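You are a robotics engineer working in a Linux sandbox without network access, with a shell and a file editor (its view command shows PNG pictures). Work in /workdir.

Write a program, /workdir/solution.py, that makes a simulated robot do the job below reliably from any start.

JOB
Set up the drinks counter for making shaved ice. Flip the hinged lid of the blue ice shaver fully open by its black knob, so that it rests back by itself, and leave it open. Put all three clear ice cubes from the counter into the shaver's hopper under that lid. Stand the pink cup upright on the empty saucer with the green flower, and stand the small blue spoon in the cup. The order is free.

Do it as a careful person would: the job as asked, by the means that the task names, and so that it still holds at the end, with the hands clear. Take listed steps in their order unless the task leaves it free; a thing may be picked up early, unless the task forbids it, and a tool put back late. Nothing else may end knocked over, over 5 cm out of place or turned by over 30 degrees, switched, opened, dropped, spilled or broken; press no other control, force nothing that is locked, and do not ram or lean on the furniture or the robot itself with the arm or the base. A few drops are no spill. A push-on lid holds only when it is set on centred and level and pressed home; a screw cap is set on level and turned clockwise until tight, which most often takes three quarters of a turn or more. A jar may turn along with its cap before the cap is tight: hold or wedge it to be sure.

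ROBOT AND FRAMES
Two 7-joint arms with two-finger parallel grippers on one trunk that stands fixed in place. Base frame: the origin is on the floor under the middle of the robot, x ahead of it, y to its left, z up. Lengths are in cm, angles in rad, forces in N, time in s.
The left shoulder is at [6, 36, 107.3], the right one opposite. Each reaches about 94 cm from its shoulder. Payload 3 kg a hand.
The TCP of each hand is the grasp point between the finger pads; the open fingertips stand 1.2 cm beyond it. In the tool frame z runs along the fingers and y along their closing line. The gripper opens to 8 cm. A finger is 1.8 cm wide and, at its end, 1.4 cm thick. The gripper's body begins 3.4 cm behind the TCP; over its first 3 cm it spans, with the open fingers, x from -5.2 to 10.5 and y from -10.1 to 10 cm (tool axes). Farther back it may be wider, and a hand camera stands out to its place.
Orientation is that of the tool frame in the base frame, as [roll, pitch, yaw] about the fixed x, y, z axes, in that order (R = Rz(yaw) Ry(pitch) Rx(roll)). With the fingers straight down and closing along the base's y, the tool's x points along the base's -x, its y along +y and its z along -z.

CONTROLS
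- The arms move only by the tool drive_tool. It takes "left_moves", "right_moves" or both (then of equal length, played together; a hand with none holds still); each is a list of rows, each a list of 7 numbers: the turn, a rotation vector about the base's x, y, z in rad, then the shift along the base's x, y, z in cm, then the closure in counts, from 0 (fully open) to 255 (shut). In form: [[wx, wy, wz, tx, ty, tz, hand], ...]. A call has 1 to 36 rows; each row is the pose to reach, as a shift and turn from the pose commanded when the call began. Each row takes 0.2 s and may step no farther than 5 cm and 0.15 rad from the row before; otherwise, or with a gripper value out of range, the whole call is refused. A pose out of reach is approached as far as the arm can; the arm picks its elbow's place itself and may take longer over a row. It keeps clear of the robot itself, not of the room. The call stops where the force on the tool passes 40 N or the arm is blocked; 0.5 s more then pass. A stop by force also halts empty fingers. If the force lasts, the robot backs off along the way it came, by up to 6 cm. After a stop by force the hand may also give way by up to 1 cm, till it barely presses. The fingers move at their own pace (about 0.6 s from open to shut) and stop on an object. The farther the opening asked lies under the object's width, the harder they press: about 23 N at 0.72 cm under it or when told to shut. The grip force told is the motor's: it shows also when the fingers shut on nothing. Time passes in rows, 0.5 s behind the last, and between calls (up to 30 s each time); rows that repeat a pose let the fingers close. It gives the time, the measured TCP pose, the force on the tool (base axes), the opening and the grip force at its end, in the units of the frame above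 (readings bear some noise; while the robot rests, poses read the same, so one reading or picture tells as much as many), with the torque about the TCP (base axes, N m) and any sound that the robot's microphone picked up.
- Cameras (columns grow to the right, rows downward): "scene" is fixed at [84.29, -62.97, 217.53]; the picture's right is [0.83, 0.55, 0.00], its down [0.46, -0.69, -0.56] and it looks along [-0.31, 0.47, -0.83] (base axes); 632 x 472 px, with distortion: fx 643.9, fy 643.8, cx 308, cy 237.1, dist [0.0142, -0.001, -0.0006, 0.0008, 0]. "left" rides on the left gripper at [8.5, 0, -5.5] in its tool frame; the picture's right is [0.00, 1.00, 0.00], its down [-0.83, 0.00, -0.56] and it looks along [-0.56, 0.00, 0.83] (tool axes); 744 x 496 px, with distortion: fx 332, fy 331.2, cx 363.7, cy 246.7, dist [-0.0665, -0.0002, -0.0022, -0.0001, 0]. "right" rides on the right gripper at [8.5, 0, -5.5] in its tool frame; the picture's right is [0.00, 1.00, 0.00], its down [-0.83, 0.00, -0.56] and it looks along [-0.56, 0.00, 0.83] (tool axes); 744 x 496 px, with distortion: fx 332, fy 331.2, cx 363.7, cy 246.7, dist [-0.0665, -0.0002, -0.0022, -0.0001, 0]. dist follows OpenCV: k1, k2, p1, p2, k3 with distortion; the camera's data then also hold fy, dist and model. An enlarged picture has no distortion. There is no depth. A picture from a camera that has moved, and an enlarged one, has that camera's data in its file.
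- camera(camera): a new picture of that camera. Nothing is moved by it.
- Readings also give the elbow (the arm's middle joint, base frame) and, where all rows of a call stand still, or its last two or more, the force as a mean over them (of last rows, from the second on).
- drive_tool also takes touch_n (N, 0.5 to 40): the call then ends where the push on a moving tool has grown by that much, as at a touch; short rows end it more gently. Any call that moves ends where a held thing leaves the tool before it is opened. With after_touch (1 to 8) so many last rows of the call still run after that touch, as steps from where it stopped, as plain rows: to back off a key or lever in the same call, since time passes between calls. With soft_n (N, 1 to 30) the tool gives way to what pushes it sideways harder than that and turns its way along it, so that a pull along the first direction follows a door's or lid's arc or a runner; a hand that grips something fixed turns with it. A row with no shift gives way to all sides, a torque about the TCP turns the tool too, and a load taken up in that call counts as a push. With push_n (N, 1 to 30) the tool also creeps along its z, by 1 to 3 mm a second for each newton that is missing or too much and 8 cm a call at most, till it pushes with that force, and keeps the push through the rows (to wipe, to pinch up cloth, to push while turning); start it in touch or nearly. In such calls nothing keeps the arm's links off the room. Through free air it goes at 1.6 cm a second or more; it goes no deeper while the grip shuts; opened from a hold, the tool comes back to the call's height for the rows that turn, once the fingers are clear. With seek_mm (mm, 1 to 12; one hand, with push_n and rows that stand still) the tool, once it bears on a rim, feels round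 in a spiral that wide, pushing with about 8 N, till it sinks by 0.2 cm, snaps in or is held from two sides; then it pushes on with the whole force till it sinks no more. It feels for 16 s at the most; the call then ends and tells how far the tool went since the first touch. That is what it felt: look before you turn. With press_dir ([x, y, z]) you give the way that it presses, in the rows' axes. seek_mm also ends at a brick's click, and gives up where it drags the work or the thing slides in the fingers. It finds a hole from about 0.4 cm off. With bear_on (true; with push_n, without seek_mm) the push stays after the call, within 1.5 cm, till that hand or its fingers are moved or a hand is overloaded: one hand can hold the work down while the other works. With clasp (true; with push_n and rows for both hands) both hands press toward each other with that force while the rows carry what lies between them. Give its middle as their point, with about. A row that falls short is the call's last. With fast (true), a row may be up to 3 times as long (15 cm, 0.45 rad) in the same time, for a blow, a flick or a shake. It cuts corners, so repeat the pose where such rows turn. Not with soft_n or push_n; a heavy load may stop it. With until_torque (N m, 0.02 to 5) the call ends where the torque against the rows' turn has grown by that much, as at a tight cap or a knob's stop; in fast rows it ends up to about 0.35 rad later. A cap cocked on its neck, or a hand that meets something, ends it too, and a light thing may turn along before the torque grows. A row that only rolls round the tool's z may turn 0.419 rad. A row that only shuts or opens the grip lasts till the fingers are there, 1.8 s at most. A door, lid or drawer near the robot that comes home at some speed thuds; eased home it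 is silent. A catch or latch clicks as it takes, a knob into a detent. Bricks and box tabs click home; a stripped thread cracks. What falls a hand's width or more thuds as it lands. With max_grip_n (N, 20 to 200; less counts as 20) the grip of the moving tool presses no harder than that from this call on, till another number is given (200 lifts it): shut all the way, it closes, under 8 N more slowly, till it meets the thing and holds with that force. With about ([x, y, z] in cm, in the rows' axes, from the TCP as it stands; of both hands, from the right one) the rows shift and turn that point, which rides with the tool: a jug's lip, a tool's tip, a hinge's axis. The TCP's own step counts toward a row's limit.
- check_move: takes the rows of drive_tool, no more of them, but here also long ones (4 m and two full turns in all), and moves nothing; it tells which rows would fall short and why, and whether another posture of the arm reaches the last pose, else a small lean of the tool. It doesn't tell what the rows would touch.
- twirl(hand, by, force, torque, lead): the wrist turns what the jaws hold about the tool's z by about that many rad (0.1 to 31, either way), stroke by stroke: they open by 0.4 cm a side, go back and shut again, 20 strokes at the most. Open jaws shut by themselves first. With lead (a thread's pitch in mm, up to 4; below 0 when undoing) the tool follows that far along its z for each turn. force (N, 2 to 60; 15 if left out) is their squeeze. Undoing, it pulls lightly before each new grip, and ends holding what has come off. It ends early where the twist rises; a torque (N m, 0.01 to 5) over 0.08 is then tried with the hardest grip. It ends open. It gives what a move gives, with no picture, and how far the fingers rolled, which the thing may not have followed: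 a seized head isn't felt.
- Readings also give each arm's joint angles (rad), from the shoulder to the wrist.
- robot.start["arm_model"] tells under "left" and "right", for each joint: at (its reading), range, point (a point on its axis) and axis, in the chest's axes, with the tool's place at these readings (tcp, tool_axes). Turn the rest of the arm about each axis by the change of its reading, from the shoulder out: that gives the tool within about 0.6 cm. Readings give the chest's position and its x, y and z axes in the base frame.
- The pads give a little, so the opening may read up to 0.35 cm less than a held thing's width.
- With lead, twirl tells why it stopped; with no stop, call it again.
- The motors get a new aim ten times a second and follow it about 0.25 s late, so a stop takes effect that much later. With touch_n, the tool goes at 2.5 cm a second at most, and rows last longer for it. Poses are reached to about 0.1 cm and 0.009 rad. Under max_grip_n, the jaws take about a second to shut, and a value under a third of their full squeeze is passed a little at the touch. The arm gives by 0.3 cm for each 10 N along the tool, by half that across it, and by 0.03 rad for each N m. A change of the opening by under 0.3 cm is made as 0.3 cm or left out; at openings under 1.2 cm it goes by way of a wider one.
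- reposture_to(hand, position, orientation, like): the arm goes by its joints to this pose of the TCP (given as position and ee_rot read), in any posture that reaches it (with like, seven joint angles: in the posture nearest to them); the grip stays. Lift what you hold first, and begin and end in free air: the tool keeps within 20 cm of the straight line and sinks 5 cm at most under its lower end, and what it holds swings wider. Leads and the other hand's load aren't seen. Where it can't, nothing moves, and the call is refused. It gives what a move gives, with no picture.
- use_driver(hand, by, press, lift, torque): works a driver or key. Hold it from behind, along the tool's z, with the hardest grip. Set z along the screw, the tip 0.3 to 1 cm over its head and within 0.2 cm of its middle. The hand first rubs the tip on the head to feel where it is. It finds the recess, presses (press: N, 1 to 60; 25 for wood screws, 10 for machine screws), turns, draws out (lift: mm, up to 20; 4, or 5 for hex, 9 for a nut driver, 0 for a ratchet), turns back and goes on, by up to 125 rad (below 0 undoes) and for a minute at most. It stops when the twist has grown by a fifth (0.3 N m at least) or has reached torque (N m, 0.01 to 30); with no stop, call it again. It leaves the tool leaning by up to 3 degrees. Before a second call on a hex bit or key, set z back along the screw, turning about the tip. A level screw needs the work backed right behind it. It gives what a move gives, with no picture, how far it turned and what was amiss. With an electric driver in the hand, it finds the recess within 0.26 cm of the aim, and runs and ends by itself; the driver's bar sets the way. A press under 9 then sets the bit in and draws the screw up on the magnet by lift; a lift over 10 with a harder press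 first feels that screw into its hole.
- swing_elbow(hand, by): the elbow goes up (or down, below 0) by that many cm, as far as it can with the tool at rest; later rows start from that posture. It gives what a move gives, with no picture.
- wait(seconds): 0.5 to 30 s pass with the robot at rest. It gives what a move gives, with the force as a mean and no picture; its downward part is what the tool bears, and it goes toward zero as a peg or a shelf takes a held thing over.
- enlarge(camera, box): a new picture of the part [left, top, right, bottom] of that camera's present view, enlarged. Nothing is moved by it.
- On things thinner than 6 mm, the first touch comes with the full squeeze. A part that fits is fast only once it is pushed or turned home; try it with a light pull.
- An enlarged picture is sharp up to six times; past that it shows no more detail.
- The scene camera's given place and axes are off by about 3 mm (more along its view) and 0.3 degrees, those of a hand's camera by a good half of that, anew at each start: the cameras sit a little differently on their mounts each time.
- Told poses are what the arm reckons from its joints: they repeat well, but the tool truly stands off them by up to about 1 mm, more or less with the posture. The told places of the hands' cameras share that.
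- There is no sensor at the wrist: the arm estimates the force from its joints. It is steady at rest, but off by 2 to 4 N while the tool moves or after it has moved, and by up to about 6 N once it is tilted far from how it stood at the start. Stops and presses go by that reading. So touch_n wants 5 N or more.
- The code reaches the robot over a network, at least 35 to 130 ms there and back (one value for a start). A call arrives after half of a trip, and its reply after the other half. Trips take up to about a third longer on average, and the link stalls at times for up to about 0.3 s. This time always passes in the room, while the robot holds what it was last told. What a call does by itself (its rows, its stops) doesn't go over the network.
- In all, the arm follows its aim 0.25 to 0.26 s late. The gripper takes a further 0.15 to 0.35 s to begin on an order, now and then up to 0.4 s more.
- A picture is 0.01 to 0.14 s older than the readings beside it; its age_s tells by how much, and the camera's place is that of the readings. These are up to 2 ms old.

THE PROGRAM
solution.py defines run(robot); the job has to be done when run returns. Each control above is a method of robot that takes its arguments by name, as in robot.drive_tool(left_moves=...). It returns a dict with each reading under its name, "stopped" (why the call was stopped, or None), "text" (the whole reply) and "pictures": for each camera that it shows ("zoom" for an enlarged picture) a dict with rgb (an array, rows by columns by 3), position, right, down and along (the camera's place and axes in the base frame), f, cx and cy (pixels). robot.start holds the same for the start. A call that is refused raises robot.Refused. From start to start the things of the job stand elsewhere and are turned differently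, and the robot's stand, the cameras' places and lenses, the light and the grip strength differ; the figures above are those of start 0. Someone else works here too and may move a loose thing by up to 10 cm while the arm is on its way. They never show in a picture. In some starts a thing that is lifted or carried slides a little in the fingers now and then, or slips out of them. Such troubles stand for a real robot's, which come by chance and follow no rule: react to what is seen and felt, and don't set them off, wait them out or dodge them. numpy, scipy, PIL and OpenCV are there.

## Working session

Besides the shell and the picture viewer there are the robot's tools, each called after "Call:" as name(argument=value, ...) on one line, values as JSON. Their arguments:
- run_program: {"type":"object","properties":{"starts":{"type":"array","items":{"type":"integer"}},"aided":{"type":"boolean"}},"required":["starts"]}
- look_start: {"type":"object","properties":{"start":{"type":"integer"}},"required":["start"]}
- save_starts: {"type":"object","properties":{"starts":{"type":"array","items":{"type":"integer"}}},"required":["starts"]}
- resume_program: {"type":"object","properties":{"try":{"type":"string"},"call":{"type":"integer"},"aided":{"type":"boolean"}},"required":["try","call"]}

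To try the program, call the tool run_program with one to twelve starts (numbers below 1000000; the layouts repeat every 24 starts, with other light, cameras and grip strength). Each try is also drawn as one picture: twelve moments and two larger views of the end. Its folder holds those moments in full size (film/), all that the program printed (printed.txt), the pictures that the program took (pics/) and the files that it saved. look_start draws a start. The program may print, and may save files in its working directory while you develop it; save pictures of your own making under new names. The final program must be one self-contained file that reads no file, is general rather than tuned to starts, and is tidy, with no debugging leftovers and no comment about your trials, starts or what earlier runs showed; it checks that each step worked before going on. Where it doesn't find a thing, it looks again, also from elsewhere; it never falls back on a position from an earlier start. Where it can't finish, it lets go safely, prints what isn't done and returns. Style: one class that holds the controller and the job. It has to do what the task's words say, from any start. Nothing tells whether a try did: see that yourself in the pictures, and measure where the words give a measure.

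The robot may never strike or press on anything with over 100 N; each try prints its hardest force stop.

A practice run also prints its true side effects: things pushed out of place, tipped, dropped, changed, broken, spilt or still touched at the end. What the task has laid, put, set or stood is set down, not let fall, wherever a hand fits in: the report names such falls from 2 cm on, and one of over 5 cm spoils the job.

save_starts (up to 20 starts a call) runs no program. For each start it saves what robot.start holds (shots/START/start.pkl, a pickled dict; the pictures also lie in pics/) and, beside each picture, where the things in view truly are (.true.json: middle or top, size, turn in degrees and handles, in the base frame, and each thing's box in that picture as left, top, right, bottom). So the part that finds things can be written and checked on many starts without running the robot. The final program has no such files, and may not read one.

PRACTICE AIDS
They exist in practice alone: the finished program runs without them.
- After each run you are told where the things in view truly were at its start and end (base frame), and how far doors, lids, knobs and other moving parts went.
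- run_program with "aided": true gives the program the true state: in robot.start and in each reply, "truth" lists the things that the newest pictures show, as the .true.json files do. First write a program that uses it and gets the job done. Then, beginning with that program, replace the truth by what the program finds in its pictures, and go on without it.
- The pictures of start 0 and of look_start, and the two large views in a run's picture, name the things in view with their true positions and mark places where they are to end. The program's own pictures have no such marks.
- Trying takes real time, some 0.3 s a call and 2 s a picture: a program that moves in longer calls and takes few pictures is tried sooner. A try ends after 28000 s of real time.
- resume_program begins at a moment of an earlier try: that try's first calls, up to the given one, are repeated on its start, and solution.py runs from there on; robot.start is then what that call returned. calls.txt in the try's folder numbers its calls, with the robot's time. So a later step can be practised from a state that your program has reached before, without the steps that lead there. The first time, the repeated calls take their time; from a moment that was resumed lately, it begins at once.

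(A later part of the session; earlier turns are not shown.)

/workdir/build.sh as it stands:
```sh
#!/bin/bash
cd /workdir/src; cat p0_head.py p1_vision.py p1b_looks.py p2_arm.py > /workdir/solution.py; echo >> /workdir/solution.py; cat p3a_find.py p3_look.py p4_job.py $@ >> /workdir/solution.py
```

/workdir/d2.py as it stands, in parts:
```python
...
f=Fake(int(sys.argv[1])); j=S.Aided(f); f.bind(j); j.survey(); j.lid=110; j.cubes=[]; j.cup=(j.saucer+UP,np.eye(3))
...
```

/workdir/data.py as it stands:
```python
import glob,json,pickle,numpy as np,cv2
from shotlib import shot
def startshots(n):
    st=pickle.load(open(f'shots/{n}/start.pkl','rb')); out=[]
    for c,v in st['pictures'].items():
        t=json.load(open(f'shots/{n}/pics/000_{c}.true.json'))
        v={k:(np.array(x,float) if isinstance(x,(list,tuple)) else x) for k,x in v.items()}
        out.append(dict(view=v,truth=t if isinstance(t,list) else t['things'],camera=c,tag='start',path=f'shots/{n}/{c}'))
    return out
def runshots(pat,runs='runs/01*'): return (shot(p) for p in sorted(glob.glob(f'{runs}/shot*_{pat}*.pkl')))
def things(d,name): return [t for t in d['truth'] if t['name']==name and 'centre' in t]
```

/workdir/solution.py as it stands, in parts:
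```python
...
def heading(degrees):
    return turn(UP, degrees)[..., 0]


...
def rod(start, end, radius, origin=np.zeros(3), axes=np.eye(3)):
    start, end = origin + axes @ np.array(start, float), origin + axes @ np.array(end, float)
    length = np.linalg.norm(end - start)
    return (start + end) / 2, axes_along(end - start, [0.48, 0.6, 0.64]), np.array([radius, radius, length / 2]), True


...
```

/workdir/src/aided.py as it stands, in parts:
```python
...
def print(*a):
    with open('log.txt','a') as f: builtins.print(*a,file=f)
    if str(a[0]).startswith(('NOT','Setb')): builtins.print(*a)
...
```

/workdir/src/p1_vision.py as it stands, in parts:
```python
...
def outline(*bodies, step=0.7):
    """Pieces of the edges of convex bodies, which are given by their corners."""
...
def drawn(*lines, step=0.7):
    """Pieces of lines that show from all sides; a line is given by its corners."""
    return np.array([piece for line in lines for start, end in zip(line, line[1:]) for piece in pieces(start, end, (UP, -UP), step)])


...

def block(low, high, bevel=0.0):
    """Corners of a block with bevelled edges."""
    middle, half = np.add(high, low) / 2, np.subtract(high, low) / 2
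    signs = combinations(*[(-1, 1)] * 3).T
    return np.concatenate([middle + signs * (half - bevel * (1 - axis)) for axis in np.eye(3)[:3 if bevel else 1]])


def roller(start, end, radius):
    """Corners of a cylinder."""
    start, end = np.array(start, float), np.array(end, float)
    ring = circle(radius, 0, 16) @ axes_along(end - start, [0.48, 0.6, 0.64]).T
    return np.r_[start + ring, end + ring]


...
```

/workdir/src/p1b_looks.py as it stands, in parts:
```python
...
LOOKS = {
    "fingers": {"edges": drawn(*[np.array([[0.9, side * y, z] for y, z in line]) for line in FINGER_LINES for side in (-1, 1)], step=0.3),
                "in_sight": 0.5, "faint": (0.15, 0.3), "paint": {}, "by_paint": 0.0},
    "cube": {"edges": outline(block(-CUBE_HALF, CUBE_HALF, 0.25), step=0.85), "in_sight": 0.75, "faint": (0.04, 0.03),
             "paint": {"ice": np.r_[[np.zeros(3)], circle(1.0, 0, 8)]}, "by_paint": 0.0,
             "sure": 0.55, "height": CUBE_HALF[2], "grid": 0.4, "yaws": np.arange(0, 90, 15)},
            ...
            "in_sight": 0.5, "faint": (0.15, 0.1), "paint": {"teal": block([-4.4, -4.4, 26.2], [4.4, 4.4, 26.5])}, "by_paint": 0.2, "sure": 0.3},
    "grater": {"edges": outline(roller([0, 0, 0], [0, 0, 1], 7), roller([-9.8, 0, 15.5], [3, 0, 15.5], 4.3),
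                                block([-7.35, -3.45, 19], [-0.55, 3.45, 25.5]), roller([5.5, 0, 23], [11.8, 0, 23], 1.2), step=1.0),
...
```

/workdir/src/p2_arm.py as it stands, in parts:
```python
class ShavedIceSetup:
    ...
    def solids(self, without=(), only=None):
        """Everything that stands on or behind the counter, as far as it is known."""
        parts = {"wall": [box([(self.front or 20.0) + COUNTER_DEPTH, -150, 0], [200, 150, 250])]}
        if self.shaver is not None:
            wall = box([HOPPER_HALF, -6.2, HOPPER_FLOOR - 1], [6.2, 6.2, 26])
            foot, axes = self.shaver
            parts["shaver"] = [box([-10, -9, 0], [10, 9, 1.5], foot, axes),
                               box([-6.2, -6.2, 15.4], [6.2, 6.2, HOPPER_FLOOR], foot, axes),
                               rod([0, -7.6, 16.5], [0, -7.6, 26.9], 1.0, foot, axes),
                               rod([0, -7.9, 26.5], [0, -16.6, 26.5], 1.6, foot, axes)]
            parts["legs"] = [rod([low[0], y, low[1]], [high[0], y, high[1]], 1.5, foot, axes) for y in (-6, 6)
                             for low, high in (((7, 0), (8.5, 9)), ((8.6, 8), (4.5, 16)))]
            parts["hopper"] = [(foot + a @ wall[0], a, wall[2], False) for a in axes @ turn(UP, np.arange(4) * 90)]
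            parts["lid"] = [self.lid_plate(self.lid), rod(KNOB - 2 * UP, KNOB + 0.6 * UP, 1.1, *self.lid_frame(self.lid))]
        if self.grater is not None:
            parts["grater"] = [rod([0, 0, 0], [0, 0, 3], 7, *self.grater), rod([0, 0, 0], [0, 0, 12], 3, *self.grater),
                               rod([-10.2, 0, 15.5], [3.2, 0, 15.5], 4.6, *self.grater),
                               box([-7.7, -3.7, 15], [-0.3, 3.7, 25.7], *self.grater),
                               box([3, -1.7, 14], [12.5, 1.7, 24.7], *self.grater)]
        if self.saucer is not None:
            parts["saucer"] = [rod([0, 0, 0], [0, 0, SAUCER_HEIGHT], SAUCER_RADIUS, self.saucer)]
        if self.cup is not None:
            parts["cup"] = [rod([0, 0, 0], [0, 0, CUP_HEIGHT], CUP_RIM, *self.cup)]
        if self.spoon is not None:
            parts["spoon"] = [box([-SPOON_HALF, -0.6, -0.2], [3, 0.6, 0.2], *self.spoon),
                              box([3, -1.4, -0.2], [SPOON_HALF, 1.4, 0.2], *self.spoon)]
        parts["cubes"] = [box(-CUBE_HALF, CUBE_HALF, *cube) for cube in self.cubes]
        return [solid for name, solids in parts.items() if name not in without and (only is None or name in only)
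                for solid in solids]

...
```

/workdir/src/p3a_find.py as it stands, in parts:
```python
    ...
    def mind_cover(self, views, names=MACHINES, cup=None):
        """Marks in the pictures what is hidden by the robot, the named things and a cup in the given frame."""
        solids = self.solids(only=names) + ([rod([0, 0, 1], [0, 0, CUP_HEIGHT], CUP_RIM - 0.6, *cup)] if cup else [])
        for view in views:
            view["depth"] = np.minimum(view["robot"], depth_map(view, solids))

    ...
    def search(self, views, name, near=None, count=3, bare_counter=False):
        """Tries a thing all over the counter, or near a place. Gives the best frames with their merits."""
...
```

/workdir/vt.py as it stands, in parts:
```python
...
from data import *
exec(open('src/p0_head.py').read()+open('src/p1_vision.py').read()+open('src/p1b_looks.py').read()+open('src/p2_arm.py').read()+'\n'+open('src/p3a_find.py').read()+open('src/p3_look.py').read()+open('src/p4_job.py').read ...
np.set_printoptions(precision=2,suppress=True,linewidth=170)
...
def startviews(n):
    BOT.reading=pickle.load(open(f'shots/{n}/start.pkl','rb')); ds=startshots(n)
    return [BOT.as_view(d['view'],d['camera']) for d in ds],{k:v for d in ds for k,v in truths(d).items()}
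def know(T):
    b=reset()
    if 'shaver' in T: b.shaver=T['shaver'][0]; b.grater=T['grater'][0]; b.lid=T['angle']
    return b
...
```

View /workdir/v/a.png

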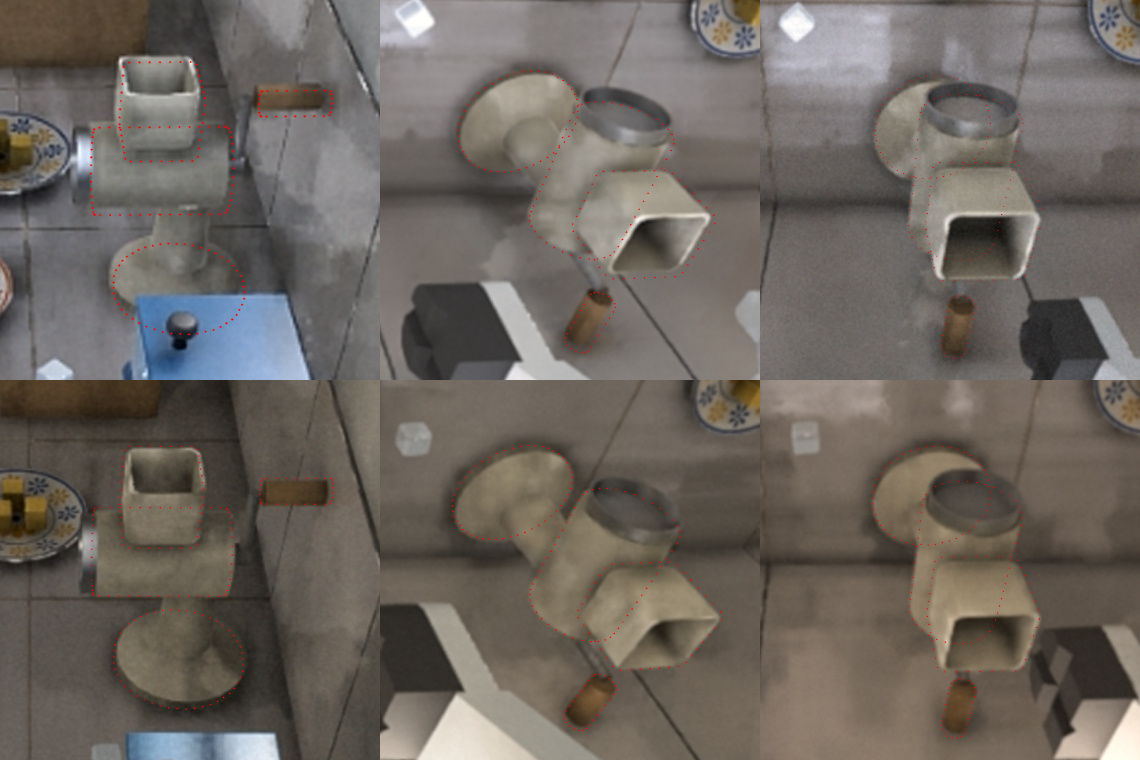

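```bash
cd /workdir && cat > t12.py <<'E'
from vt import *
import sys
def square(h,z): return np.array([[-3.95+a*h,b*h,z] for a,b in ((-1,-1),(1,-1),(1,1),(-1,1),(-1,-1))])
V={}
base=[roller([0, 0, 0], [0, 0, 1], 7), roller([5.5, 0, 23], [11.8, 0, 23], 1.2)]
V['a']=np.r_[outline(*base,roller([-11.2,0,15.5],[3,0,15.5],4.2),block([-7.35,-3.45,19],[-0.55,3.45,25.5]),step=1.0),drawn(square(2.95,25.5),step=1.0)]
V['b']=np.r_[outline(*base,roller([-11.2,0,15.5],[-9.8,0,15.5],4.0),step=1.0),drawn(square(2.95,25.5),square(3.35,25.5),step=1.0)]
V['c']=np.r_[outline(*base,roller([-11.2,0,15.5],[3,0,15.5],4.2),step=1.0),drawn(square(2.95,25.5),step=1.0)]
S=[startviews(n) for n in (0,1,6,13,15,19,5,10,3,8)]
for k,e in V.items():
    faint=[(0.15,0.1),(0.08,0.05)][int(sys.argv[1])]
    LOOKS['grater']['edges']=e; LOOKS['grater']['faint']=faint; o=''
    for vs,T in S:
        b=know(T); b.mind_cover(vs,['shaver','lid']); F=b.search(vs,'grater',count=6); g=T['grater'][0][0]
        o+=' %.2f/%.2f'%(max([m for f,m in F if np.linalg.norm(f[0]-g)<1.5],default=0),max([m for f,m in F if np.linalg.norm(f[0]-g)>4],default=0))
    print(k,faint,o,flush=True)
E
export OMP_NUM_THREADS=1 OPENBLAS_NUM_THREADS=1; python3 t12.py 0 > c1.out 2>&1 & python3 t12.py 1 > c2.out 2>&1; wait; cat c1.out c2.out
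```

```text
a (0.15, 0.1)  0.33/0.17 0.30/0.11 0.29/0.27 0.27/0.15 0.27/0.20 0.30/0.23 0.32/0.23 0.33/0.24 0.40/0.18 0.35/0.19
b (0.15, 0.1)  0.37/0.20 0.34/0.12 0.33/0.29 0.31/0.16 0.29/0.21 0.33/0.24 0.32/0.27 0.38/0.29 0.44/0.21 0.38/0.18
c (0.15, 0.1)  0.34/0.20 0.31/0.12 0.30/0.29 0.28/0.16 0.26/0.20 0.30/0.24 0.32/0.25 0.34/0.27 0.39/0.00 0.35/0.17
a (0.08, 0.05)  0.36/0.20 0.33/0.13 0.31/0.31 0.31/0.17 0.31/0.21 0.34/0.24 0.35/0.26 0.37/0.27 0.45/0.19 0.40/0.20
b (0.08, 0.05)  0.41/0.23 0.39/0.16 0.36/0.31 0.35/0.19 0.34/0.23 0.37/0.27 0.35/0.28 0.43/0.33 0.49/0.23 0.42/0.21
c (0.08, 0.05)  0.37/0.22 0.35/0.14 0.32/0.31 0.33/0.18 0.30/0.21 0.34/0.26 0.36/0.27 0.37/0.29 0.44/0.21 0.39/0.20
```

```bash
cd /workdir && python3 - <<'E'
p='src/p1b_looks.py'; s=open(p).read()
a=s.index('    "grater": {')
s=s[:a]+'''    "grater": {"edges": np.r_[outline(roller([0, 0, 0], [0, 0, 1], 7), roller([-11.2, 0, 15.5], [-9.8, 0, 15.5], 4.0),
                                      roller([5.5, 0, 23], [11.8, 0, 23], 1.2), step=1.0),
                              drawn(square([-3.95, 0, 25.5], 2.95), square([-3.95, 0, 25.5], 3.35), step=1.0)],
               "in_sight": 0.5, "faint": (0.08, 0.05), "paint": {"wood": np.linspace([8.5, 0, 23], [11, 0, 23], 3)}, "by_paint": 0.15,
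               "sure": 0.3, "height": 0.0, "grid": 1.0, "yaws": np.arange(-40, 41, 8)},
}


'''
open(p,'w').write(s)
p='src/p1_vision.py'; s=open(p).read()
s=s.replace('''def block(low''','''def square(middle, half):
    return middle + np.sqrt(2) * half * heading(np.arange(45, 406, 90))


def block(low''')
open(p,'w').write(s)
p='src/p2_arm.py'; s=open(p).read()
s=s.replace("rod([-10.2, 0, 15.5], [3.2","rod([-11.6, 0, 15.5], [3.2")
open(p,'w').write(s)
E
./build.sh aided.py && python3 -c "import solution" && python3 -m pyflakes solution.py 2>&1 | head
```

```text
python3.13: No module named pyflakes
```

Call:
run_program(starts=[48,49,50,51,52,53,54,55,56,57,58,59], aided=true)

```text
start 48: the program ran to its end; ended at 518 s after 266 calls; force stops 0; side effects: enamel spoon is still touched; picture: runs/011_start48/film.png
truly, at the start (base frame, cm): ice shaver lid middle [59.8, -8.0, 116.5], turned to -0.0 degrees (shut 0.0, open 110.0); ice cube middle [56.7, 13.6, 91.3], turned 16.0 degrees; ice cube middle [35.1, 10.2, 91.3], turned 40.0 degrees; ice cube middle [34.2, 15.9, 91.3], turned 2.0 degrees; sundae cup middle [54.6, -24.4, 93.3], turned -172.0 degrees; talavera saucer middle [48.5, 30.0, 91.0], turned 112.0 degrees; enamel spoon middle [37.3, -8.2, 90.2], turned 38.0 degrees; sundae cup top [54.6, -24.4, 90.4], turned -172.0 degrees; ice shaver crank middle [60.0, -18.5, 114.4], turned to 0.0 degrees (shut 0.0, open 360.0)
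truly, at the end (base frame, cm): ice shaver lid middle [67.8, -8.0, 121.9], turned to 109.6 degrees (shut 0.0, open 110.0); ice cube middle [61.2, -10.1, 111.8], turned 158.0 degrees; ice shaver hopper top [60.0, -8.0, 110.4], turned -90.0 degrees; ice cube middle [62.0, -7.2, 111.7], turned -109.0 degrees; ice cube middle [58.3, -7.7, 111.7], turned -25.0 degrees; sundae cup middle [48.2, 29.9, 94.3], turned -165.0 degrees; talavera saucer middle [48.5, 30.0, 91.0], turned 112.0 degrees; enamel spoon middle [29.5, 38.6, 134.1], turned 126.0 degrees; sundae cup top [48.2, 29.9, 91.4], turned -165.0 degrees; rotary grater middle [62.5, 30.0, 102.7], turned -90.0 degrees; cheese chunk middle [44.1, 51.4, 92.5], turned 90.0 degrees; cheese chunk middle [48.3, 52.1, 92.5], turned 90.0 degrees; talavera saucer middle [45.9, 53.0, 91.0], turned -55.0 degrees; cheese chunk middle [45.6, 55.5, 92.5], turned 90.0 degrees; rotary grater crank middle [70.9, 30.0, 110.9], turned to 0.0 degrees (shut 0.0, open 360.0); third drinks drawer middle [49.0, 52.5, 73.6], slid to 0.0 (shut 0.0, open 34.0)
truly, parts that move: ice shaver lid turns from 0 (shut) to 110 (open) degrees: -0 at the start, -0 to 109.6 on the way, 109.6 at the end; ice shaver crank turns from 0 (shut) to 360 (open) degrees: 0 at the start, 0 to 0 on the way, 0 at the end; rotary grater crank turns from 0 (shut) to 360 (open) degrees: 0 at the start, 0 to 0 on the way, 0 at the end; street window right first slat turns from 0 (shut) to 88 (open) degrees: 0 at the start, 0 to 0 on the way, 0 at the end; street window left lever turns from -44 (shut) to 44 (open) degrees: -44 at the start, -44 to -44 on the way, -44 at the end; street window right second slat turns from 0 (shut) to 88 (open) degrees: 0 at the start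, 0 to 0 on the way, 0 at the end; fourth drinks drawer slides from 0 (shut) to 340 (open) mm: 0 at the start, 0 to 0 on the way, 0 at the end; street window left first slat turns from 0 (shut) to 88 (open) degrees: 0 at the start, 0 to 0 on the way, 0 at the end
Setback: the cube is not where it was seen.
Setback: no clear way was found for the spoon.
Setback while freeing the left hand: no clear way was found for the spoon.
Setback: no clear motion was found.
Setback while freeing the left hand: no clear way was found for the spoon.
Setback: no clear motion was found.
Setback while freeing the left hand: no clear way was found for the spoon.
Setback: no clear motion was found.
Setback while freeing the left hand: no clear way was found for the spoon.
Setback: no clear motion was found.
Setback while freeing the left hand: no clear way was found for the spoon.
Setback: no clear motion was found.
Setback while freeing the left hand: no clear way was found for the spoon.
Setback: no clear motion was found.
Setback while freeing the left hand: no clear way was found for the spoon.
Setback: no clear motion was found.
Setback while freeing the left hand: no clear way was found for the spoon.
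Setback: no clear motion was found.
Setback while freeing the left hand: no clear way was found for the spoon.
Setback: no clear way was found for the spoon.
Setback while freeing the left hand: no clear way was found for the spoon.
NOT DONE: the spoon stands in the cup.

start 49: the program ran to its end; ended at 318 s after 183 calls; force stops 0; side effects: none; picture: runs/011_start49/film.png
truly, at the start (base frame, cm): ice shaver lid middle [74.5, -3.0, 116.5], turned to -0.0 degrees (shut 0.0, open 110.0); ice cube middle [60.2, 17.4, 91.3], turned 169.0 degrees; ice cube middle [39.8, 15.8, 91.3], turned 167.0 degrees; ice cube middle [85.1, 14.1, 91.3], turned -109.0 degrees; sundae cup middle [40.7, -17.5, 93.3], turned 25.0 degrees; talavera saucer middle [44.8, 27.9, 91.0], turned 176.0 degrees; enamel spoon middle [44.7, 3.4, 90.2], turned -50.0 degrees; sundae cup top [40.7, -17.5, 90.4], turned 25.0 degrees
truly, at the end (base frame, cm): ice shaver lid middle [82.5, -3.0, 121.9], turned to 110.0 degrees (shut 0.0, open 110.0); ice cube middle [71.6, -3.8, 111.8], turned 98.0 degrees; ice shaver hopper top [74.7, -3.1, 110.4], turned -90.0 degrees; ice cube middle [75.5, -0.9, 111.7], turned 129.0 degrees; ice cube middle [77.3, -4.3, 111.7], turned 69.0 degrees; sundae cup middle [44.8, 27.9, 94.3], turned 24.0 degrees; talavera saucer middle [44.8, 27.9, 91.0], turned 176.0 degrees; enamel spoon middle [45.5, 30.1, 96.0], turned -105.0 degrees; sundae cup top [44.8, 27.9, 91.4], turned 24.0 degrees
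truly, parts that move: ice shaver lid turns from 0 (shut) to 110 (open) degrees: -0 at the start, -0 to 110 on the way, 110 at the end; ice shaver crank turns from 0 (shut) to 360 (open) degrees: -0 at the start, -0 to -0 on the way, 0 at the end; rotary grater crank turns from 0 (shut) to 360 (open) degrees: -0 at the start, -0 to -0 on the way, -0 at the end; street window right first slat turns from 0 (shut) to 88 (open) degrees: 0 at the start, 0 to 0 on the way, 0 at the end; street window left lever turns from -44 (shut) to 44 (open) degrees: -44 at the start, -44 to -44 on the way, -44 at the end; street window left first slat turns from 0 (shut) to 88 (open) degrees: 0 at the start, 0 to 0 on the way, 0 at the end; street window right second slat turns from 0 (shut) to 88 (open) degrees: 0 at the start, 0 to 0 on the way, 0 at the end; fourth drinks drawer slides from 0 (shut) to 340 (open) mm: 0 at the start, 0 to 0 on the way, 0 at the end
Setback: no free way for the left arm.

start 50: the program ran to its end; ended at 277 s after 167 calls; force stops 0; side effects: none; picture: runs/011_start50/film.png
truly, at the start (base frame, cm): ice shaver lid middle [69.5, -8.0, 116.5], turned to -0.0 degrees (shut 0.0, open 110.0); ice cube middle [66.5, 19.6, 91.3], turned 33.0 degrees; ice cube middle [37.0, 2.2, 91.3], turned -101.0 degrees; ice cube middle [56.5, 32.9, 91.3], turned -124.0 degrees; sundae cup middle [38.6, -23.7, 93.3], turned -171.0 degrees; talavera saucer middle [43.7, 27.3, 91.0], turned 7.0 degrees; enamel spoon middle [49.9, -4.0, 90.2], turned 70.0 degrees; sundae cup top [38.6, -23.7, 90.4], turned -171.0 degrees; ice shaver crank middle [69.7, -18.5, 114.4], turned to -0.0 degrees (shut 0.0, open 360.0)
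truly, at the end (base frame, cm): ice shaver lid middle [77.5, -8.0, 121.9], turned to 110.0 degrees (shut 0.0, open 110.0); ice cube middle [68.9, -7.5, 111.8], turned 176.0 degrees; ice shaver hopper top [69.7, -8.0, 110.4], turned -90.0 degrees; ice cube middle [67.3, -8.3, 114.5], turned -89.0 degrees; ice cube middle [66.8, -10.0, 111.8], turned 167.0 degrees; sundae cup middle [43.7, 27.6, 94.3], turned -173.0 degrees; talavera saucer middle [43.7, 27.3, 91.0], turned 7.0 degrees; enamel spoon middle [41.5, 26.2, 96.0], turned 48.0 degrees; sundae cup top [43.7, 27.6, 91.4], turned -173.0 degrees
truly, parts that move: ice shaver lid turns from 0 (shut) to 110 (open) degrees: -0 at the start, -0 to 110 on the way, 110 at the end; ice shaver crank turns from 0 (shut) to 360 (open) degrees: -0 at the start, -0 to -0 on the way, 0 at the end; street window right first slat turns from 0 (shut) to 88 (open) degrees: 0 at the start, 0 to 0 on the way, 0 at the end; rotary grater crank turns from 0 (shut) to 360 (open) degrees: -0 at the start, -0 to -0 on the way, -0 at the end; street window left first slat turns from 0 (shut) to 88 (open) degrees: 0 at the start, 0 to 0 on the way, 0 at the end; street window left lever turns from -44 (shut) to 44 (open) degrees: -44 at the start, -44 to -44 on the way, -44 at the end; street window right second slat turns from 0 (shut) to 88 (open) degrees: 0 at the start, 0 to 0 on the way, 0 at the end; fourth drinks drawer slides from 0 (shut) to 340 (open) mm: 0 at the start, 0 to 0 on the way, 0 at the end

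start 51: the program ran to its end; ended at 461 s after 250 calls; force stops 0; side effects: enamel spoon is still touched; picture: runs/011_start51/film.png
truly, at the start (base frame, cm): ice shaver lid middle [74.1, -3.0, 116.5], turned to -0.0 degrees (shut 0.0, open 110.0); ice cube middle [38.3, 2.4, 91.3], turned 173.0 degrees; ice shaver hopper top [74.3, -3.0, 110.4], turned -90.0 degrees; ice cube middle [69.6, 20.2, 91.3], turned -85.0 degrees; ice cube middle [64.8, 12.4, 91.3], turned 14.0 degrees; sundae cup middle [55.6, -4.5, 93.3], turned 69.0 degrees; talavera saucer middle [44.3, 24.0, 91.0], turned -101.0 degrees; enamel spoon middle [38.0, -8.2, 90.2], turned -160.0 degrees; sundae cup top [55.6, -4.5, 90.4], turned 69.0 degrees; ice shaver crank middle [74.3, -13.5, 114.4], turned to -0.0 degrees (shut 0.0, open 360.0)
truly, at the end (base frame, cm): ice shaver lid middle [82.1, -3.0, 121.9], turned to 110.0 degrees (shut 0.0, open 110.0); ice cube middle [76.4, -4.7, 111.8], turned -108.0 degrees; ice cube middle [72.2, -3.6, 111.7], turned 80.0 degrees; ice cube middle [74.4, -3.9, 114.4], turned 54.0 degrees; sundae cup middle [44.3, 24.1, 94.3], turned 67.0 degrees; talavera saucer middle [44.3, 24.0, 91.0], turned -101.0 degrees; enamel spoon middle [30.0, 37.8, 137.0], turned -54.0 degrees; sundae cup top [44.3, 24.1, 91.4], turned 67.0 degrees; cheese chunk middle [58.5, 56.4, 92.5], turned 90.0 degrees; rotary grater middle [76.8, 35.0, 102.7], turned -90.0 degrees
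truly, parts that move: ice shaver lid turns from 0 (shut) to 110 (open) degrees: -0 at the start, -0 to 110 on the way, 110 at the end; ice shaver crank turns from 0 (shut) to 360 (open) degrees: -0 at the start, -0 to -0 on the way, 0 at the end; rotary grater crank turns from 0 (shut) to 360 (open) degrees: 0 at the start, 0 to 0 on the way, 0 at the end; street window right first slat turns from 0 (shut) to 88 (open) degrees: 0 at the start, 0 to 0 on the way, 0 at the end; street window left first slat turns from 0 (shut) to 88 (open) degrees: 0 at the start, 0 to 0 on the way, 0 at the end; street window right second slat turns from 0 (shut) to 88 (open) degrees: 0 at the start, 0 to 0 on the way, 0 at the end; fourth drinks drawer slides from 0 (shut) to 340 (open) mm: 0 at the start, 0 to 0 on the way, 0 at the end; street window left second slat turns from 0 (shut) to 88 (open) degrees: 0 at the start, 0 to 0 on the way, 0 at the end
Setback: no clear way was found for the spoon.
Setback while freeing the left hand: no clear way was found for the spoon.
Setback: no clear motion was found.
Setback while freeing the left hand: no clear way was found for the spoon.
Setback: no clear motion was found.
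Setback while freeing the left hand: no clear way was found for the spoon.
Setback: no clear motion was found.
Setback while freeing the left hand: no clear way was found for the spoon.
Setback: no clear motion was found.
Setback while freeing the left hand: no clear way was found for the spoon.
Setback: no clear motion was found.
Setback while freeing the left hand: no clear way was found for the spoon.
Setback: no clear motion was found.
Setback while freeing the left hand: no clear way was found for the spoon.
Setback: no clear motion was found.
Setback while freeing the left hand: no clear way was found for the spoon.
Setback: no clear way was found for the spoon.
Setback while freeing the left hand: no clear way was found for the spoon.
NOT DONE: the spoon stands in the cup.

start 52: the program ran to its end; ended at 629 s after 331 calls; force stops 0; side effects: none; picture: runs/011_start52/film.png
truly, at the start (base frame, cm): ice shaver lid middle [64.8, -8.0, 116.5], turned to -0.0 degrees (shut 0.0, open 110.0); ice cube middle [51.3, -2.8, 91.3], turned 20.0 degrees; ice shaver hopper top [65.0, -8.0, 110.4], turned -90.0 degrees; ice cube middle [52.2, 9.0, 91.3], turned -105.0 degrees; ice cube middle [81.4, 9.0, 91.3], turned -17.0 degrees; sundae cup middle [42.9, -23.8, 93.3], turned 132.0 degrees; talavera saucer middle [53.5, 30.0, 91.0], turned 112.0 degrees; enamel spoon middle [41.4, -0.2, 90.2], turned -124.0 degrees; sundae cup top [42.9, -23.8, 90.4], turned 132.0 degrees; ice shaver crank middle [65.0, -18.5, 114.4], turned to 0.0 degrees (shut 0.0, open 360.0)
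truly, at the end (base frame, cm): ice shaver lid middle [72.8, -8.0, 121.9], turned to 109.8 degrees (shut 0.0, open 110.0); ice cube middle [63.1, -8.5, 114.3], turned -9.0 degrees; ice shaver hopper top [65.0, -8.0, 110.4], turned -90.0 degrees; ice cube middle [63.7, -7.5, 111.7], turned 166.0 degrees; ice cube middle [67.4, -7.8, 111.7], turned -33.0 degrees; sundae cup middle [53.6, 30.0, 94.3], turned 108.0 degrees; talavera saucer middle [53.5, 30.0, 91.0], turned 112.0 degrees; enamel spoon middle [51.3, 30.6, 96.0], turned -15.0 degrees; sundae cup top [53.6, 30.0, 91.4], turned 108.0 degrees
truly, parts that move: ice shaver lid turns from 0 (shut) to 110 (open) degrees: -0 at the start, -0 to 109.8 on the way, 109.8 at the end; ice shaver crank turns from 0 (shut) to 360 (open) degrees: 0 at the start, -0.1 to 0 on the way, -0.1 at the end; rotary grater crank turns from 0 (shut) to 360 (open) degrees: 0 at the start, 0 to 0 on the way, 0 at the end; street window right first slat turns from 0 (shut) to 88 (open) degrees: 0 at the start, 0 to 0 on the way, 0 at the end; street window right second slat turns from 0 (shut) to 88 (open) degrees: 0 at the start, 0 to 0 on the way, 0 at the end; street window left first slat turns from 0 (shut) to 88 (open) degrees: 0 at the start, 0 to 0 on the way, 0 at the end; fourth drinks drawer slides from 0 (shut) to 340 (open) mm: 0 at the start, 0 to 0 on the way, 0 at the end; third drinks drawer slides from 0 (shut) to 340 (open) mm: 0 at the start, 0 to 0 on the way, 0 at the end
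Setback: no clear way was found for the cup.
Setback: no clear way was found for the cup.
Setback: the cup is not on the saucer.
Setback: the cup is not on the saucer.
Setback: no clear way was found for the cup.
Setback: no clear way was found for the cup.
Setback: the cup is not on the saucer.
Setback: the cup is not on the saucer.
Setback: no clear way was found for the cup.

start 53: the program ran to its end; ended at 529 s after 294 calls; force stops 0; side effects: none; picture: runs/011_start53/film.png
truly, at the start (base frame, cm): ice shaver lid middle [54.8, -13.0, 116.5], turned to -0.0 degrees (shut 0.0, open 110.0); ice cube middle [50.3, -0.7, 91.3], turned 26.0 degrees; ice cube middle [58.9, 3.4, 91.3], turned 64.0 degrees; ice cube middle [63.0, 12.5, 91.3], turned 85.0 degrees; sundae cup middle [32.3, -25.1, 93.3], turned -4.0 degrees; talavera saucer middle [43.5, 25.0, 91.0], turned 112.0 degrees; enamel spoon middle [38.2, 4.2, 90.2], turned 166.0 degrees; sundae cup top [32.3, -25.1, 90.4], turned -4.0 degrees; ice shaver crank middle [55.0, -23.5, 114.4], turned to 0.0 degrees (shut 0.0, open 360.0); ice shaver middle [55.0, -13.0, 103.0], turned -90.0 degrees
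truly, at the end (base frame, cm): ice shaver lid middle [62.7, -13.0, 121.9], turned to 109.0 degrees (shut 0.0, open 110.0); ice cube middle [52.3, -12.4, 111.7], turned 38.0 degrees; ice shaver hopper top [55.0, -13.0, 110.4], turned -90.0 degrees; ice cube middle [52.4, -13.0, 114.3], turned 80.0 degrees; ice cube middle [56.7, -13.3, 111.7], turned -41.0 degrees; sundae cup middle [43.5, 24.9, 94.3], turned 16.0 degrees; talavera saucer middle [43.5, 25.0, 91.0], turned 112.0 degrees; enamel spoon middle [64.1, -0.9, 90.2], turned 162.0 degrees; sundae cup top [43.5, 24.9, 91.4], turned 16.0 degrees; rotary grater middle [57.5, 25.0, 102.7], turned -90.0 degrees; cheese chunk middle [39.1, 46.4, 92.5], turned 90.0 degrees; cheese chunk middle [43.3, 47.1, 92.5], turned 90.0 degrees; talavera saucer middle [40.9, 48.0, 91.0], turned -55.0 degrees; cheese chunk middle [40.6, 50.5, 92.5], turned 90.0 degrees; rotary grater crank middle [65.9, 25.0, 110.9], turned to 0.0 degrees (shut 0.0, open 360.0); ice shaver middle [55.0, -13.0, 103.0], turned -90.0 degrees
truly, parts that move: ice shaver lid turns from 0 (shut) to 110 (open) degrees: -0 at the start, -0 to 109.1 on the way, 109 at the end; ice shaver crank turns from 0 (shut) to 360 (open) degrees: 0 at the start, 0 to 0 on the way, 0 at the end; rotary grater crank turns from 0 (shut) to 360 (open) degrees: 0 at the start, 0 to 0 on the way, 0 at the end; street window left first slat turns from 0 (shut) to 88 (open) degrees: 0 at the start, 0 to 0 on the way, 0 at the end; street window right first slat turns from 0 (shut) to 88 (open) degrees: 0 at the start, 0 to 0 on the way, 0 at the end; fourth drinks drawer slides from 0 (shut) to 340 (open) mm: 0 at the start, 0 to 0 on the way, 0 at the end; third drinks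 drawer slides from 0 (shut) to 340 (open) mm: 0 at the start, 0 to 0 on the way, 0 at the end
Setback: no clear way was found for the spoon.
Setback while freeing the right hand: no clear way was found for the spoon.
Setback: the spoon was not found.
Setback while freeing the right hand: no clear way was found for the spoon.
Setback: the spoon was not found.
Setback while freeing the right hand: no clear way was found for the spoon.
Setback: the spoon was not found.
Setback while freeing the right hand: no clear way was found for the spoon.
Setback: the right arm was held up (stopped (right hand): the held thing left the tool; the commanded pose is now the measured one).
Setback while freeing the right hand: no clear way was found for the spoon.
Setback: no clear motion was found.
Setback while freeing the right hand: no clear way was found for the spoon.
Setback: no clear motion was found.
Setback while freeing the right hand: no clear way was found for the spoon.
Setback: no clear motion was found.
Setback while freeing the right hand: no clear way was found for the spoon.
Setback: no clear way was found for the spoon.
Setback while freeing the right hand: no clear way was found for the spoon.
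NOT DONE: the spoon stands in the cup.

start 54: the program ran to its end; ended at 306 s after 176 calls; force stops 0; side effects: none; picture: runs/011_start54/film.png
truly, at the start (base frame, cm): ice shaver lid middle [64.8, -8.0, 116.5], turned to -0.0 degrees (shut 0.0, open 110.0); ice cube middle [53.6, 15.6, 91.3], turned -176.0 degrees; ice cube middle [65.2, 13.7, 91.3], turned 141.0 degrees; ice cube middle [48.1, 6.7, 91.3], turned -63.0 degrees; sundae cup middle [57.7, -23.6, 93.3], turned 89.0 degrees; talavera saucer middle [53.5, 30.0, 91.0], turned 112.0 degrees; enamel spoon middle [43.4, -13.7, 90.2], turned -177.0 degrees; sundae cup top [57.7, -23.6, 90.4], turned 89.0 degrees; ice shaver crank middle [65.0, -18.5, 114.4], turned to 0.0 degrees (shut 0.0, open 360.0)
truly, at the end (base frame, cm): ice shaver lid middle [72.8, -8.0, 121.9], turned to 109.5 degrees (shut 0.0, open 110.0); ice cube middle [63.2, -7.9, 111.7], turned 170.0 degrees; ice shaver hopper top [65.0, -8.0, 110.4], turned -90.0 degrees; ice cube middle [63.4, -8.4, 114.3], turned -103.0 degrees; ice cube middle [67.2, -8.5, 111.7], turned -155.0 degrees; sundae cup middle [53.3, 29.9, 94.3], turned 88.0 degrees; talavera saucer middle [53.5, 30.0, 91.0], turned 112.0 degrees; enamel spoon middle [51.0, 30.6, 95.9], turned -16.0 degrees; sundae cup top [53.3, 29.9, 91.4], turned 88.0 degrees
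truly, parts that move: ice shaver lid turns from 0 (shut) to 110 (open) degrees: -0 at the start, -0 to 109.8 on the way, 109.5 at the end; ice shaver crank turns from 0 (shut) to 360 (open) degrees: 0 at the start, 0 to 0 on the way, 0 at the end; rotary grater crank turns from 0 (shut) to 360 (open) degrees: 0 at the start, 0 to 0 on the way, 0 at the end; street window right first slat turns from 0 (shut) to 88 (open) degrees: 0 at the start, 0 to 0 on the way, 0 at the end; street window right second slat turns from 0 (shut) to 88 (open) degrees: 0 at the start, 0 to 0 on the way, 0 at the end; fourth drinks drawer slides from 0 (shut) to 340 (open) mm: 0 at the start, 0 to 0 on the way, 0 at the end; third drinks drawer slides from 0 (shut) to 340 (open) mm: 0 at the start, 0 to 0 on the way, 0 at the end; street window left first slat turns from 0 (shut) to 88 (open) degrees: 0 at the start, 0 to 0 on the way, 0 at the end

start 55: the program ran to its end; ended at 471 s after 253 calls; force stops 0; side effects: enamel spoon is still touched; picture: runs/011_start55/film.png
truly, at the start (base frame, cm): ice shaver lid middle [59.8, -8.0, 116.5], turned to -0.0 degrees (shut 0.0, open 110.0); ice cube middle [45.3, 13.3, 91.3], turned -72.0 degrees; ice shaver hopper top [60.0, -8.0, 110.4], turned -90.0 degrees; ice cube middle [64.3, 7.3, 91.3], turned -89.0 degrees; ice cube middle [37.4, 6.8, 91.3], turned -127.0 degrees; sundae cup middle [48.0, -25.1, 93.3], turned -18.0 degrees; talavera saucer middle [41.5, 29.1, 91.0], turned 165.0 degrees; enamel spoon middle [37.1, -9.5, 90.2], turned -7.0 degrees; sundae cup top [48.0, -25.1, 90.4], turned -18.0 degrees; ice shaver crank middle [60.0, -18.5, 114.4], turned to 0.0 degrees (shut 0.0, open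 360.0); rotary grater crank middle [70.9, 30.0, 110.9], turned to 0.0 degrees (shut 0.0, open 360.0); ice shaver middle [60.0, -8.0, 103.0], turned -90.0 degrees; rotary grater middle [62.5, 30.0, 102.7], turned -90.0 degrees
truly, at the end (base frame, cm): ice shaver lid middle [67.8, -8.0, 121.9], turned to 109.6 degrees (shut 0.0, open 110.0); ice cube middle [62.5, -8.5, 111.7], turned -146.0 degrees; ice cube middle [57.9, -8.6, 114.3], turned -11.0 degrees; ice cube middle [57.9, -7.8, 111.7], turned -101.0 degrees; sundae cup middle [41.5, 29.1, 94.3], turned -15.0 degrees; talavera saucer middle [41.5, 29.1, 91.0], turned 165.0 degrees; enamel spoon middle [41.7, 29.4, 115.6], turned 0.0 degrees; sundae cup top [41.5, 29.1, 91.4], turned -15.0 degrees; rotary grater middle [62.5, 30.0, 102.7], turned -90.0 degrees; rotary grater crank middle [70.9, 30.0, 110.9], turned to 0.0 degrees (shut 0.0, open 360.0); cheese chunk middle [44.1, 51.4, 92.5], turned 90.0 degrees; cheese chunk middle [48.3, 52.1, 92.5], turned 90.0 degrees; talavera saucer middle [45.9, 53.0, 91.0], turned -55.0 degrees; cheese chunk middle [45.6, 55.5, 92.5], turned 90.0 degrees; ice shaver crank middle [60.0, -18.5, 114.4], turned to 0.0 degrees (shut 0.0, open 360.0)
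truly, parts that move: ice shaver lid turns from 0 (shut) to 110 (open) degrees: -0 at the start, -0 to 109.6 on the way, 109.6 at the end; ice shaver crank turns from 0 (shut) to 360 (open) degrees: 0 at the start, 0 to 0 on the way, 0 at the end; rotary grater crank turns from 0 (shut) to 360 (open) degrees: 0 at the start, 0 to 0 on the way, 0 at the end; street window right first slat turns from 0 (shut) to 88 (open) degrees: 0 at the start, 0 to 0 on the way, 0 at the end; street window right second slat turns from 0 (shut) to 88 (open) degrees: 0 at the start, 0 to 0 on the way, 0 at the end; fourth drinks drawer slides from 0 (shut) to 340 (open) mm: 0 at the start, 0 to 0 on the way, 0 at the end; street window left first slat turns from 0 (shut) to 88 (open) degrees: 0 at the start, 0 to 0 on the way, 0 at the end; third drinks drawer slides from 0 (shut) to 340 (open) mm: 0 at the start, 0 to 0 on the way, 0 at the end
Setback: the spoon did not get down into the cup.
Setback while freeing the left hand: no clear way was found for the spoon.
Setback: no clear motion was found.
Setback while freeing the left hand: no clear way was found for the spoon.
Setback: no clear motion was found.
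Setback while freeing the left hand: no clear way was found for the spoon.
Setback: no clear motion was found.
Setback while freeing the left hand: no clear way was found for the spoon.
Setback: no clear motion was found.
Setback while freeing the left hand: no clear way was found for the spoon.
Setback: no clear motion was found.
Setback while freeing the left hand: no clear way was found for the spoon.
Setback: no clear motion was found.
Setback while freeing the left hand: no clear way was found for the spoon.
Setback: no clear motion was found.
Setback while freeing the left hand: no clear way was found for the spoon.
Setback: no clear way was found for the spoon.
Setback while freeing the left hand: no clear way was found for the spoon.
NOT DONE: the spoon stands in the cup.

start 56: the program ran to its end; ended at 318 s after 181 calls; force stops 0; side effects: none; picture: runs/011_start56/film.png
truly, at the start (base frame, cm): ice shaver lid middle [68.4, -3.0, 116.5], turned to -0.0 degrees (shut 0.0, open 110.0); ice cube middle [53.9, 6.4, 91.3], turned 178.0 degrees; ice shaver hopper top [68.6, -3.0, 110.4], turned -90.0 degrees; ice cube middle [40.8, 16.5, 91.3], turned -68.0 degrees; ice cube middle [78.8, 23.8, 91.3], turned 36.0 degrees; sundae cup middle [52.1, -18.4, 93.3], turned -85.0 degrees; talavera saucer middle [47.4, 33.0, 91.0], turned -120.0 degrees; enamel spoon middle [65.3, -20.0, 90.2], turned -130.0 degrees; sundae cup top [52.1, -18.4, 90.4], turned -85.0 degrees
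truly, at the end (base frame, cm): ice shaver lid middle [76.4, -3.0, 121.9], turned to 110.0 degrees (shut 0.0, open 110.0); ice cube middle [65.2, -3.8, 111.7], turned 176.0 degrees; ice shaver hopper top [68.6, -3.0, 110.4], turned -90.0 degrees; ice cube middle [71.6, -5.8, 111.8], turned -121.0 degrees; ice cube middle [69.3, -3.7, 111.7], turned -111.0 degrees; sundae cup middle [47.3, 32.9, 94.3], turned -88.0 degrees; talavera saucer middle [47.4, 33.0, 91.0], turned -120.0 degrees; enamel spoon middle [48.5, 35.0, 95.9], turned -119.0 degrees; sundae cup top [47.3, 32.9, 91.4], turned -88.0 degrees
truly, parts that move: ice shaver lid turns from 0 (shut) to 110 (open) degrees: -0 at the start, -0 to 110 on the way, 110 at the end; ice shaver crank turns from 0 (shut) to 360 (open) degrees: -0 at the start, -0 to -0 on the way, 0 at the end; street window right first slat turns from 0 (shut) to 88 (open) degrees: 0 at the start, 0 to 0 on the way, 0 at the end; rotary grater crank turns from 0 (shut) to 360 (open) degrees: 0 at the start, 0 to 0 on the way, 0 at the end; street window left first slat turns from 0 (shut) to 88 (open) degrees: 0 at the start, 0 to 0 on the way, 0 at the end; street window left lever turns from -44 (shut) to 44 (open) degrees: -44 at the start, -44 to -44 on the way, -44 at the end; street window right second slat turns from 0 (shut) to 88 (open) degrees: 0 at the start, 0 to 0 on the way, 0 at the end; fourth drinks drawer slides from 0 (shut) to 340 (open) mm: 0 at the start, 0 to 0 on the way, 0 at the end

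start 57: the program ran to its end; ended at 301 s after 165 calls; force stops 0; side effects: none; picture: runs/011_start57/film.png
truly, at the start (base frame, cm): ice shaver lid middle [59.8, -8.0, 116.5], turned to -0.0 degrees (shut 0.0, open 110.0); ice cube middle [45.7, 7.5, 91.3], turned -114.0 degrees; ice shaver hopper top [60.0, -8.0, 110.4], turned -90.0 degrees; ice cube middle [43.4, 15.1, 91.3], turned -28.0 degrees; ice cube middle [60.6, 14.0, 91.3], turned 126.0 degrees; sundae cup middle [41.5, -22.8, 93.3], turned 70.0 degrees; talavera saucer middle [48.4, 30.0, 91.0], turned 113.0 degrees; enamel spoon middle [40.2, -6.1, 90.2], turned -169.0 degrees; sundae cup top [41.5, -22.8, 90.4], turned 70.0 degrees; ice shaver crank middle [60.0, -18.5, 114.4], turned to 0.0 degrees (shut 0.0, open 360.0)
truly, at the end (base frame, cm): ice shaver lid middle [67.8, -8.0, 121.9], turned to 110.0 degrees (shut 0.0, open 110.0); ice cube middle [62.5, -9.8, 111.7], turned -157.0 degrees; ice shaver hopper top [60.0, -8.0, 110.4], turned -90.0 degrees; ice cube middle [58.5, -7.6, 111.7], turned -7.0 degrees; ice cube middle [58.1, -8.6, 114.3], turned 77.0 degrees; sundae cup middle [48.2, 29.8, 94.3], turned 88.0 degrees; talavera saucer middle [48.4, 30.0, 91.0], turned 113.0 degrees; enamel spoon middle [46.0, 30.6, 95.9], turned -19.0 degrees; sundae cup top [48.2, 29.8, 91.4], turned 88.0 degrees; ice shaver crank middle [60.0, -18.5, 114.4], turned to 0.0 degrees (shut 0.0, open 360.0)
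truly, parts that move: ice shaver lid turns from 0 (shut) to 110 (open) degrees: -0 at the start, -0 to 110 on the way, 110 at the end; ice shaver crank turns from 0 (shut) to 360 (open) degrees: 0 at the start, 0 to 0 on the way, 0 at the end; rotary grater crank turns from 0 (shut) to 360 (open) degrees: 0 at the start, 0 to 0 on the way, 0 at the end; street window right first slat turns from 0 (shut) to 88 (open) degrees: 0 at the start, 0 to 0 on the way, 0 at the end; street window right second slat turns from 0 (shut) to 88 (open) degrees: 0 at the start, 0 to 0 on the way, 0 at the end; fourth drinks drawer slides from 0 (shut) to 340 (open) mm: 0 at the start, 0 to 0 on the way, 0 at the end; third drinks drawer slides from 0 (shut) to 340 (open) mm: 0 at the start, 0 to 0 on the way, 0 at the end

start 58: the program ran to its end; ended at 261 s after 147 calls; force stops 0; side effects: none; picture: runs/011_start58/film.png
truly, at the start (base frame, cm): ice shaver lid middle [59.8, -13.0, 116.5], turned to -0.0 degrees (shut 0.0, open 110.0); ice cube middle [57.8, 8.5, 91.3], turned -88.0 degrees; ice cube middle [37.2, 2.7, 91.3], turned 44.0 degrees; ice cube middle [70.2, 9.0, 91.3], turned -111.0 degrees; sundae cup middle [47.0, -31.2, 93.3], turned -172.0 degrees; talavera saucer middle [40.1, 22.3, 91.0], turned -151.0 degrees; enamel spoon middle [36.2, -17.8, 90.2], turned 68.0 degrees; sundae cup top [47.0, -31.2, 90.4], turned -172.0 degrees; ice shaver crank middle [60.0, -23.5, 114.4], turned to 0.0 degrees (shut 0.0, open 360.0)
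truly, at the end (base frame, cm): ice shaver lid middle [67.8, -13.0, 121.9], turned to 109.9 degrees (shut 0.0, open 110.0); ice cube middle [62.5, -10.6, 111.8], turned 66.0 degrees; ice shaver hopper top [60.0, -13.0, 110.4], turned -90.0 degrees; ice cube middle [63.0, -13.8, 111.7], turned -11.0 degrees; ice cube middle [58.8, -12.6, 111.7], turned -106.0 degrees; sundae cup middle [39.9, 22.3, 94.3], turned -179.0 degrees; talavera saucer middle [40.1, 22.3, 91.0], turned -151.0 degrees; enamel spoon middle [38.2, 20.7, 95.9], turned 41.0 degrees; sundae cup top [39.9, 22.3, 91.4], turned -179.0 degrees; ice shaver crank middle [60.0, -23.5, 114.4], turned to -0.0 degrees (shut 0.0, open 360.0)
truly, parts that move: ice shaver lid turns from 0 (shut) to 110 (open) degrees: -0 at the start, -0 to 109.9 on the way, 109.9 at the end; ice shaver crank turns from 0 (shut) to 360 (open) degrees: 0 at the start, 0 to 0 on the way, -0 at the end; rotary grater crank turns from 0 (shut) to 360 (open) degrees: 0 at the start, 0 to 0 on the way, 0 at the end; street window right first slat turns from 0 (shut) to 88 (open) degrees: 0 at the start, 0 to 0 on the way, 0 at the end; street window right second slat turns from 0 (shut) to 88 (open) degrees: 0 at the start, 0 to 0 on the way, 0 at the end; fourth drinks drawer slides from 0 (shut) to 340 (open) mm: 0 at the start, 0 to 0 on the way, 0 at the end; street window left first slat turns from 0 (shut) to 88 (open) degrees: 0 at the start, 0 to 0 on the way, 0 at the end

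start 59: the program ran to its end; ended at 255 s after 155 calls; force stops 0; side effects: none; picture: runs/011_start59/film.png
truly, at the start (base frame, cm): ice shaver lid middle [64.8, -13.0, 116.5], turned to -0.0 degrees (shut 0.0, open 110.0); ice cube middle [45.9, -1.8, 91.3], turned -141.0 degrees; ice cube middle [50.2, -10.5, 91.3], turned 34.0 degrees; ice cube middle [54.9, 6.8, 91.3], turned 110.0 degrees; sundae cup middle [46.5, -26.8, 93.3], turned 155.0 degrees; talavera saucer middle [47.9, 21.4, 91.0], turned -6.0 degrees; enamel spoon middle [42.3, -15.9, 90.2], turned 6.0 degrees; sundae cup top [46.5, -26.8, 90.4], turned 155.0 degrees
truly, at the end (base frame, cm): ice shaver lid middle [72.8, -13.0, 121.9], turned to 109.7 degrees (shut 0.0, open 110.0); ice cube middle [63.0, -13.8, 111.7], turned -176.0 degrees; ice shaver hopper top [65.0, -13.0, 110.4], turned -90.0 degrees; ice cube middle [67.7, -13.0, 111.7], turned -86.0 degrees; ice cube middle [66.1, -13.8, 114.3], turned 82.0 degrees; sundae cup middle [47.6, 21.4, 94.3], turned -160.0 degrees; talavera saucer middle [47.9, 21.4, 91.0], turned -6.0 degrees; enamel spoon middle [46.1, 19.5, 95.9], turned 46.0 degrees; sundae cup top [47.6, 21.4, 91.4], turned -160.0 degrees
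truly, parts that move: ice shaver lid turns from 0 (shut) to 110 (open) degrees: -0 at the start, -0 to 109.9 on the way, 109.7 at the end; ice shaver crank turns from 0 (shut) to 360 (open) degrees: 0 at the start, 0 to 0 on the way, -0 at the end; rotary grater crank turns from 0 (shut) to 360 (open) degrees: 0 at the start, 0 to 0 on the way, 0 at the end; fourth drinks drawer slides from 0 (shut) to 340 (open) mm: 0 at the start, 0 to 0 on the way, 0 at the end; third drinks drawer slides from 0 (shut) to 340 (open) mm: 0 at the start, 0 to 0 on the way, 0 at the end
```

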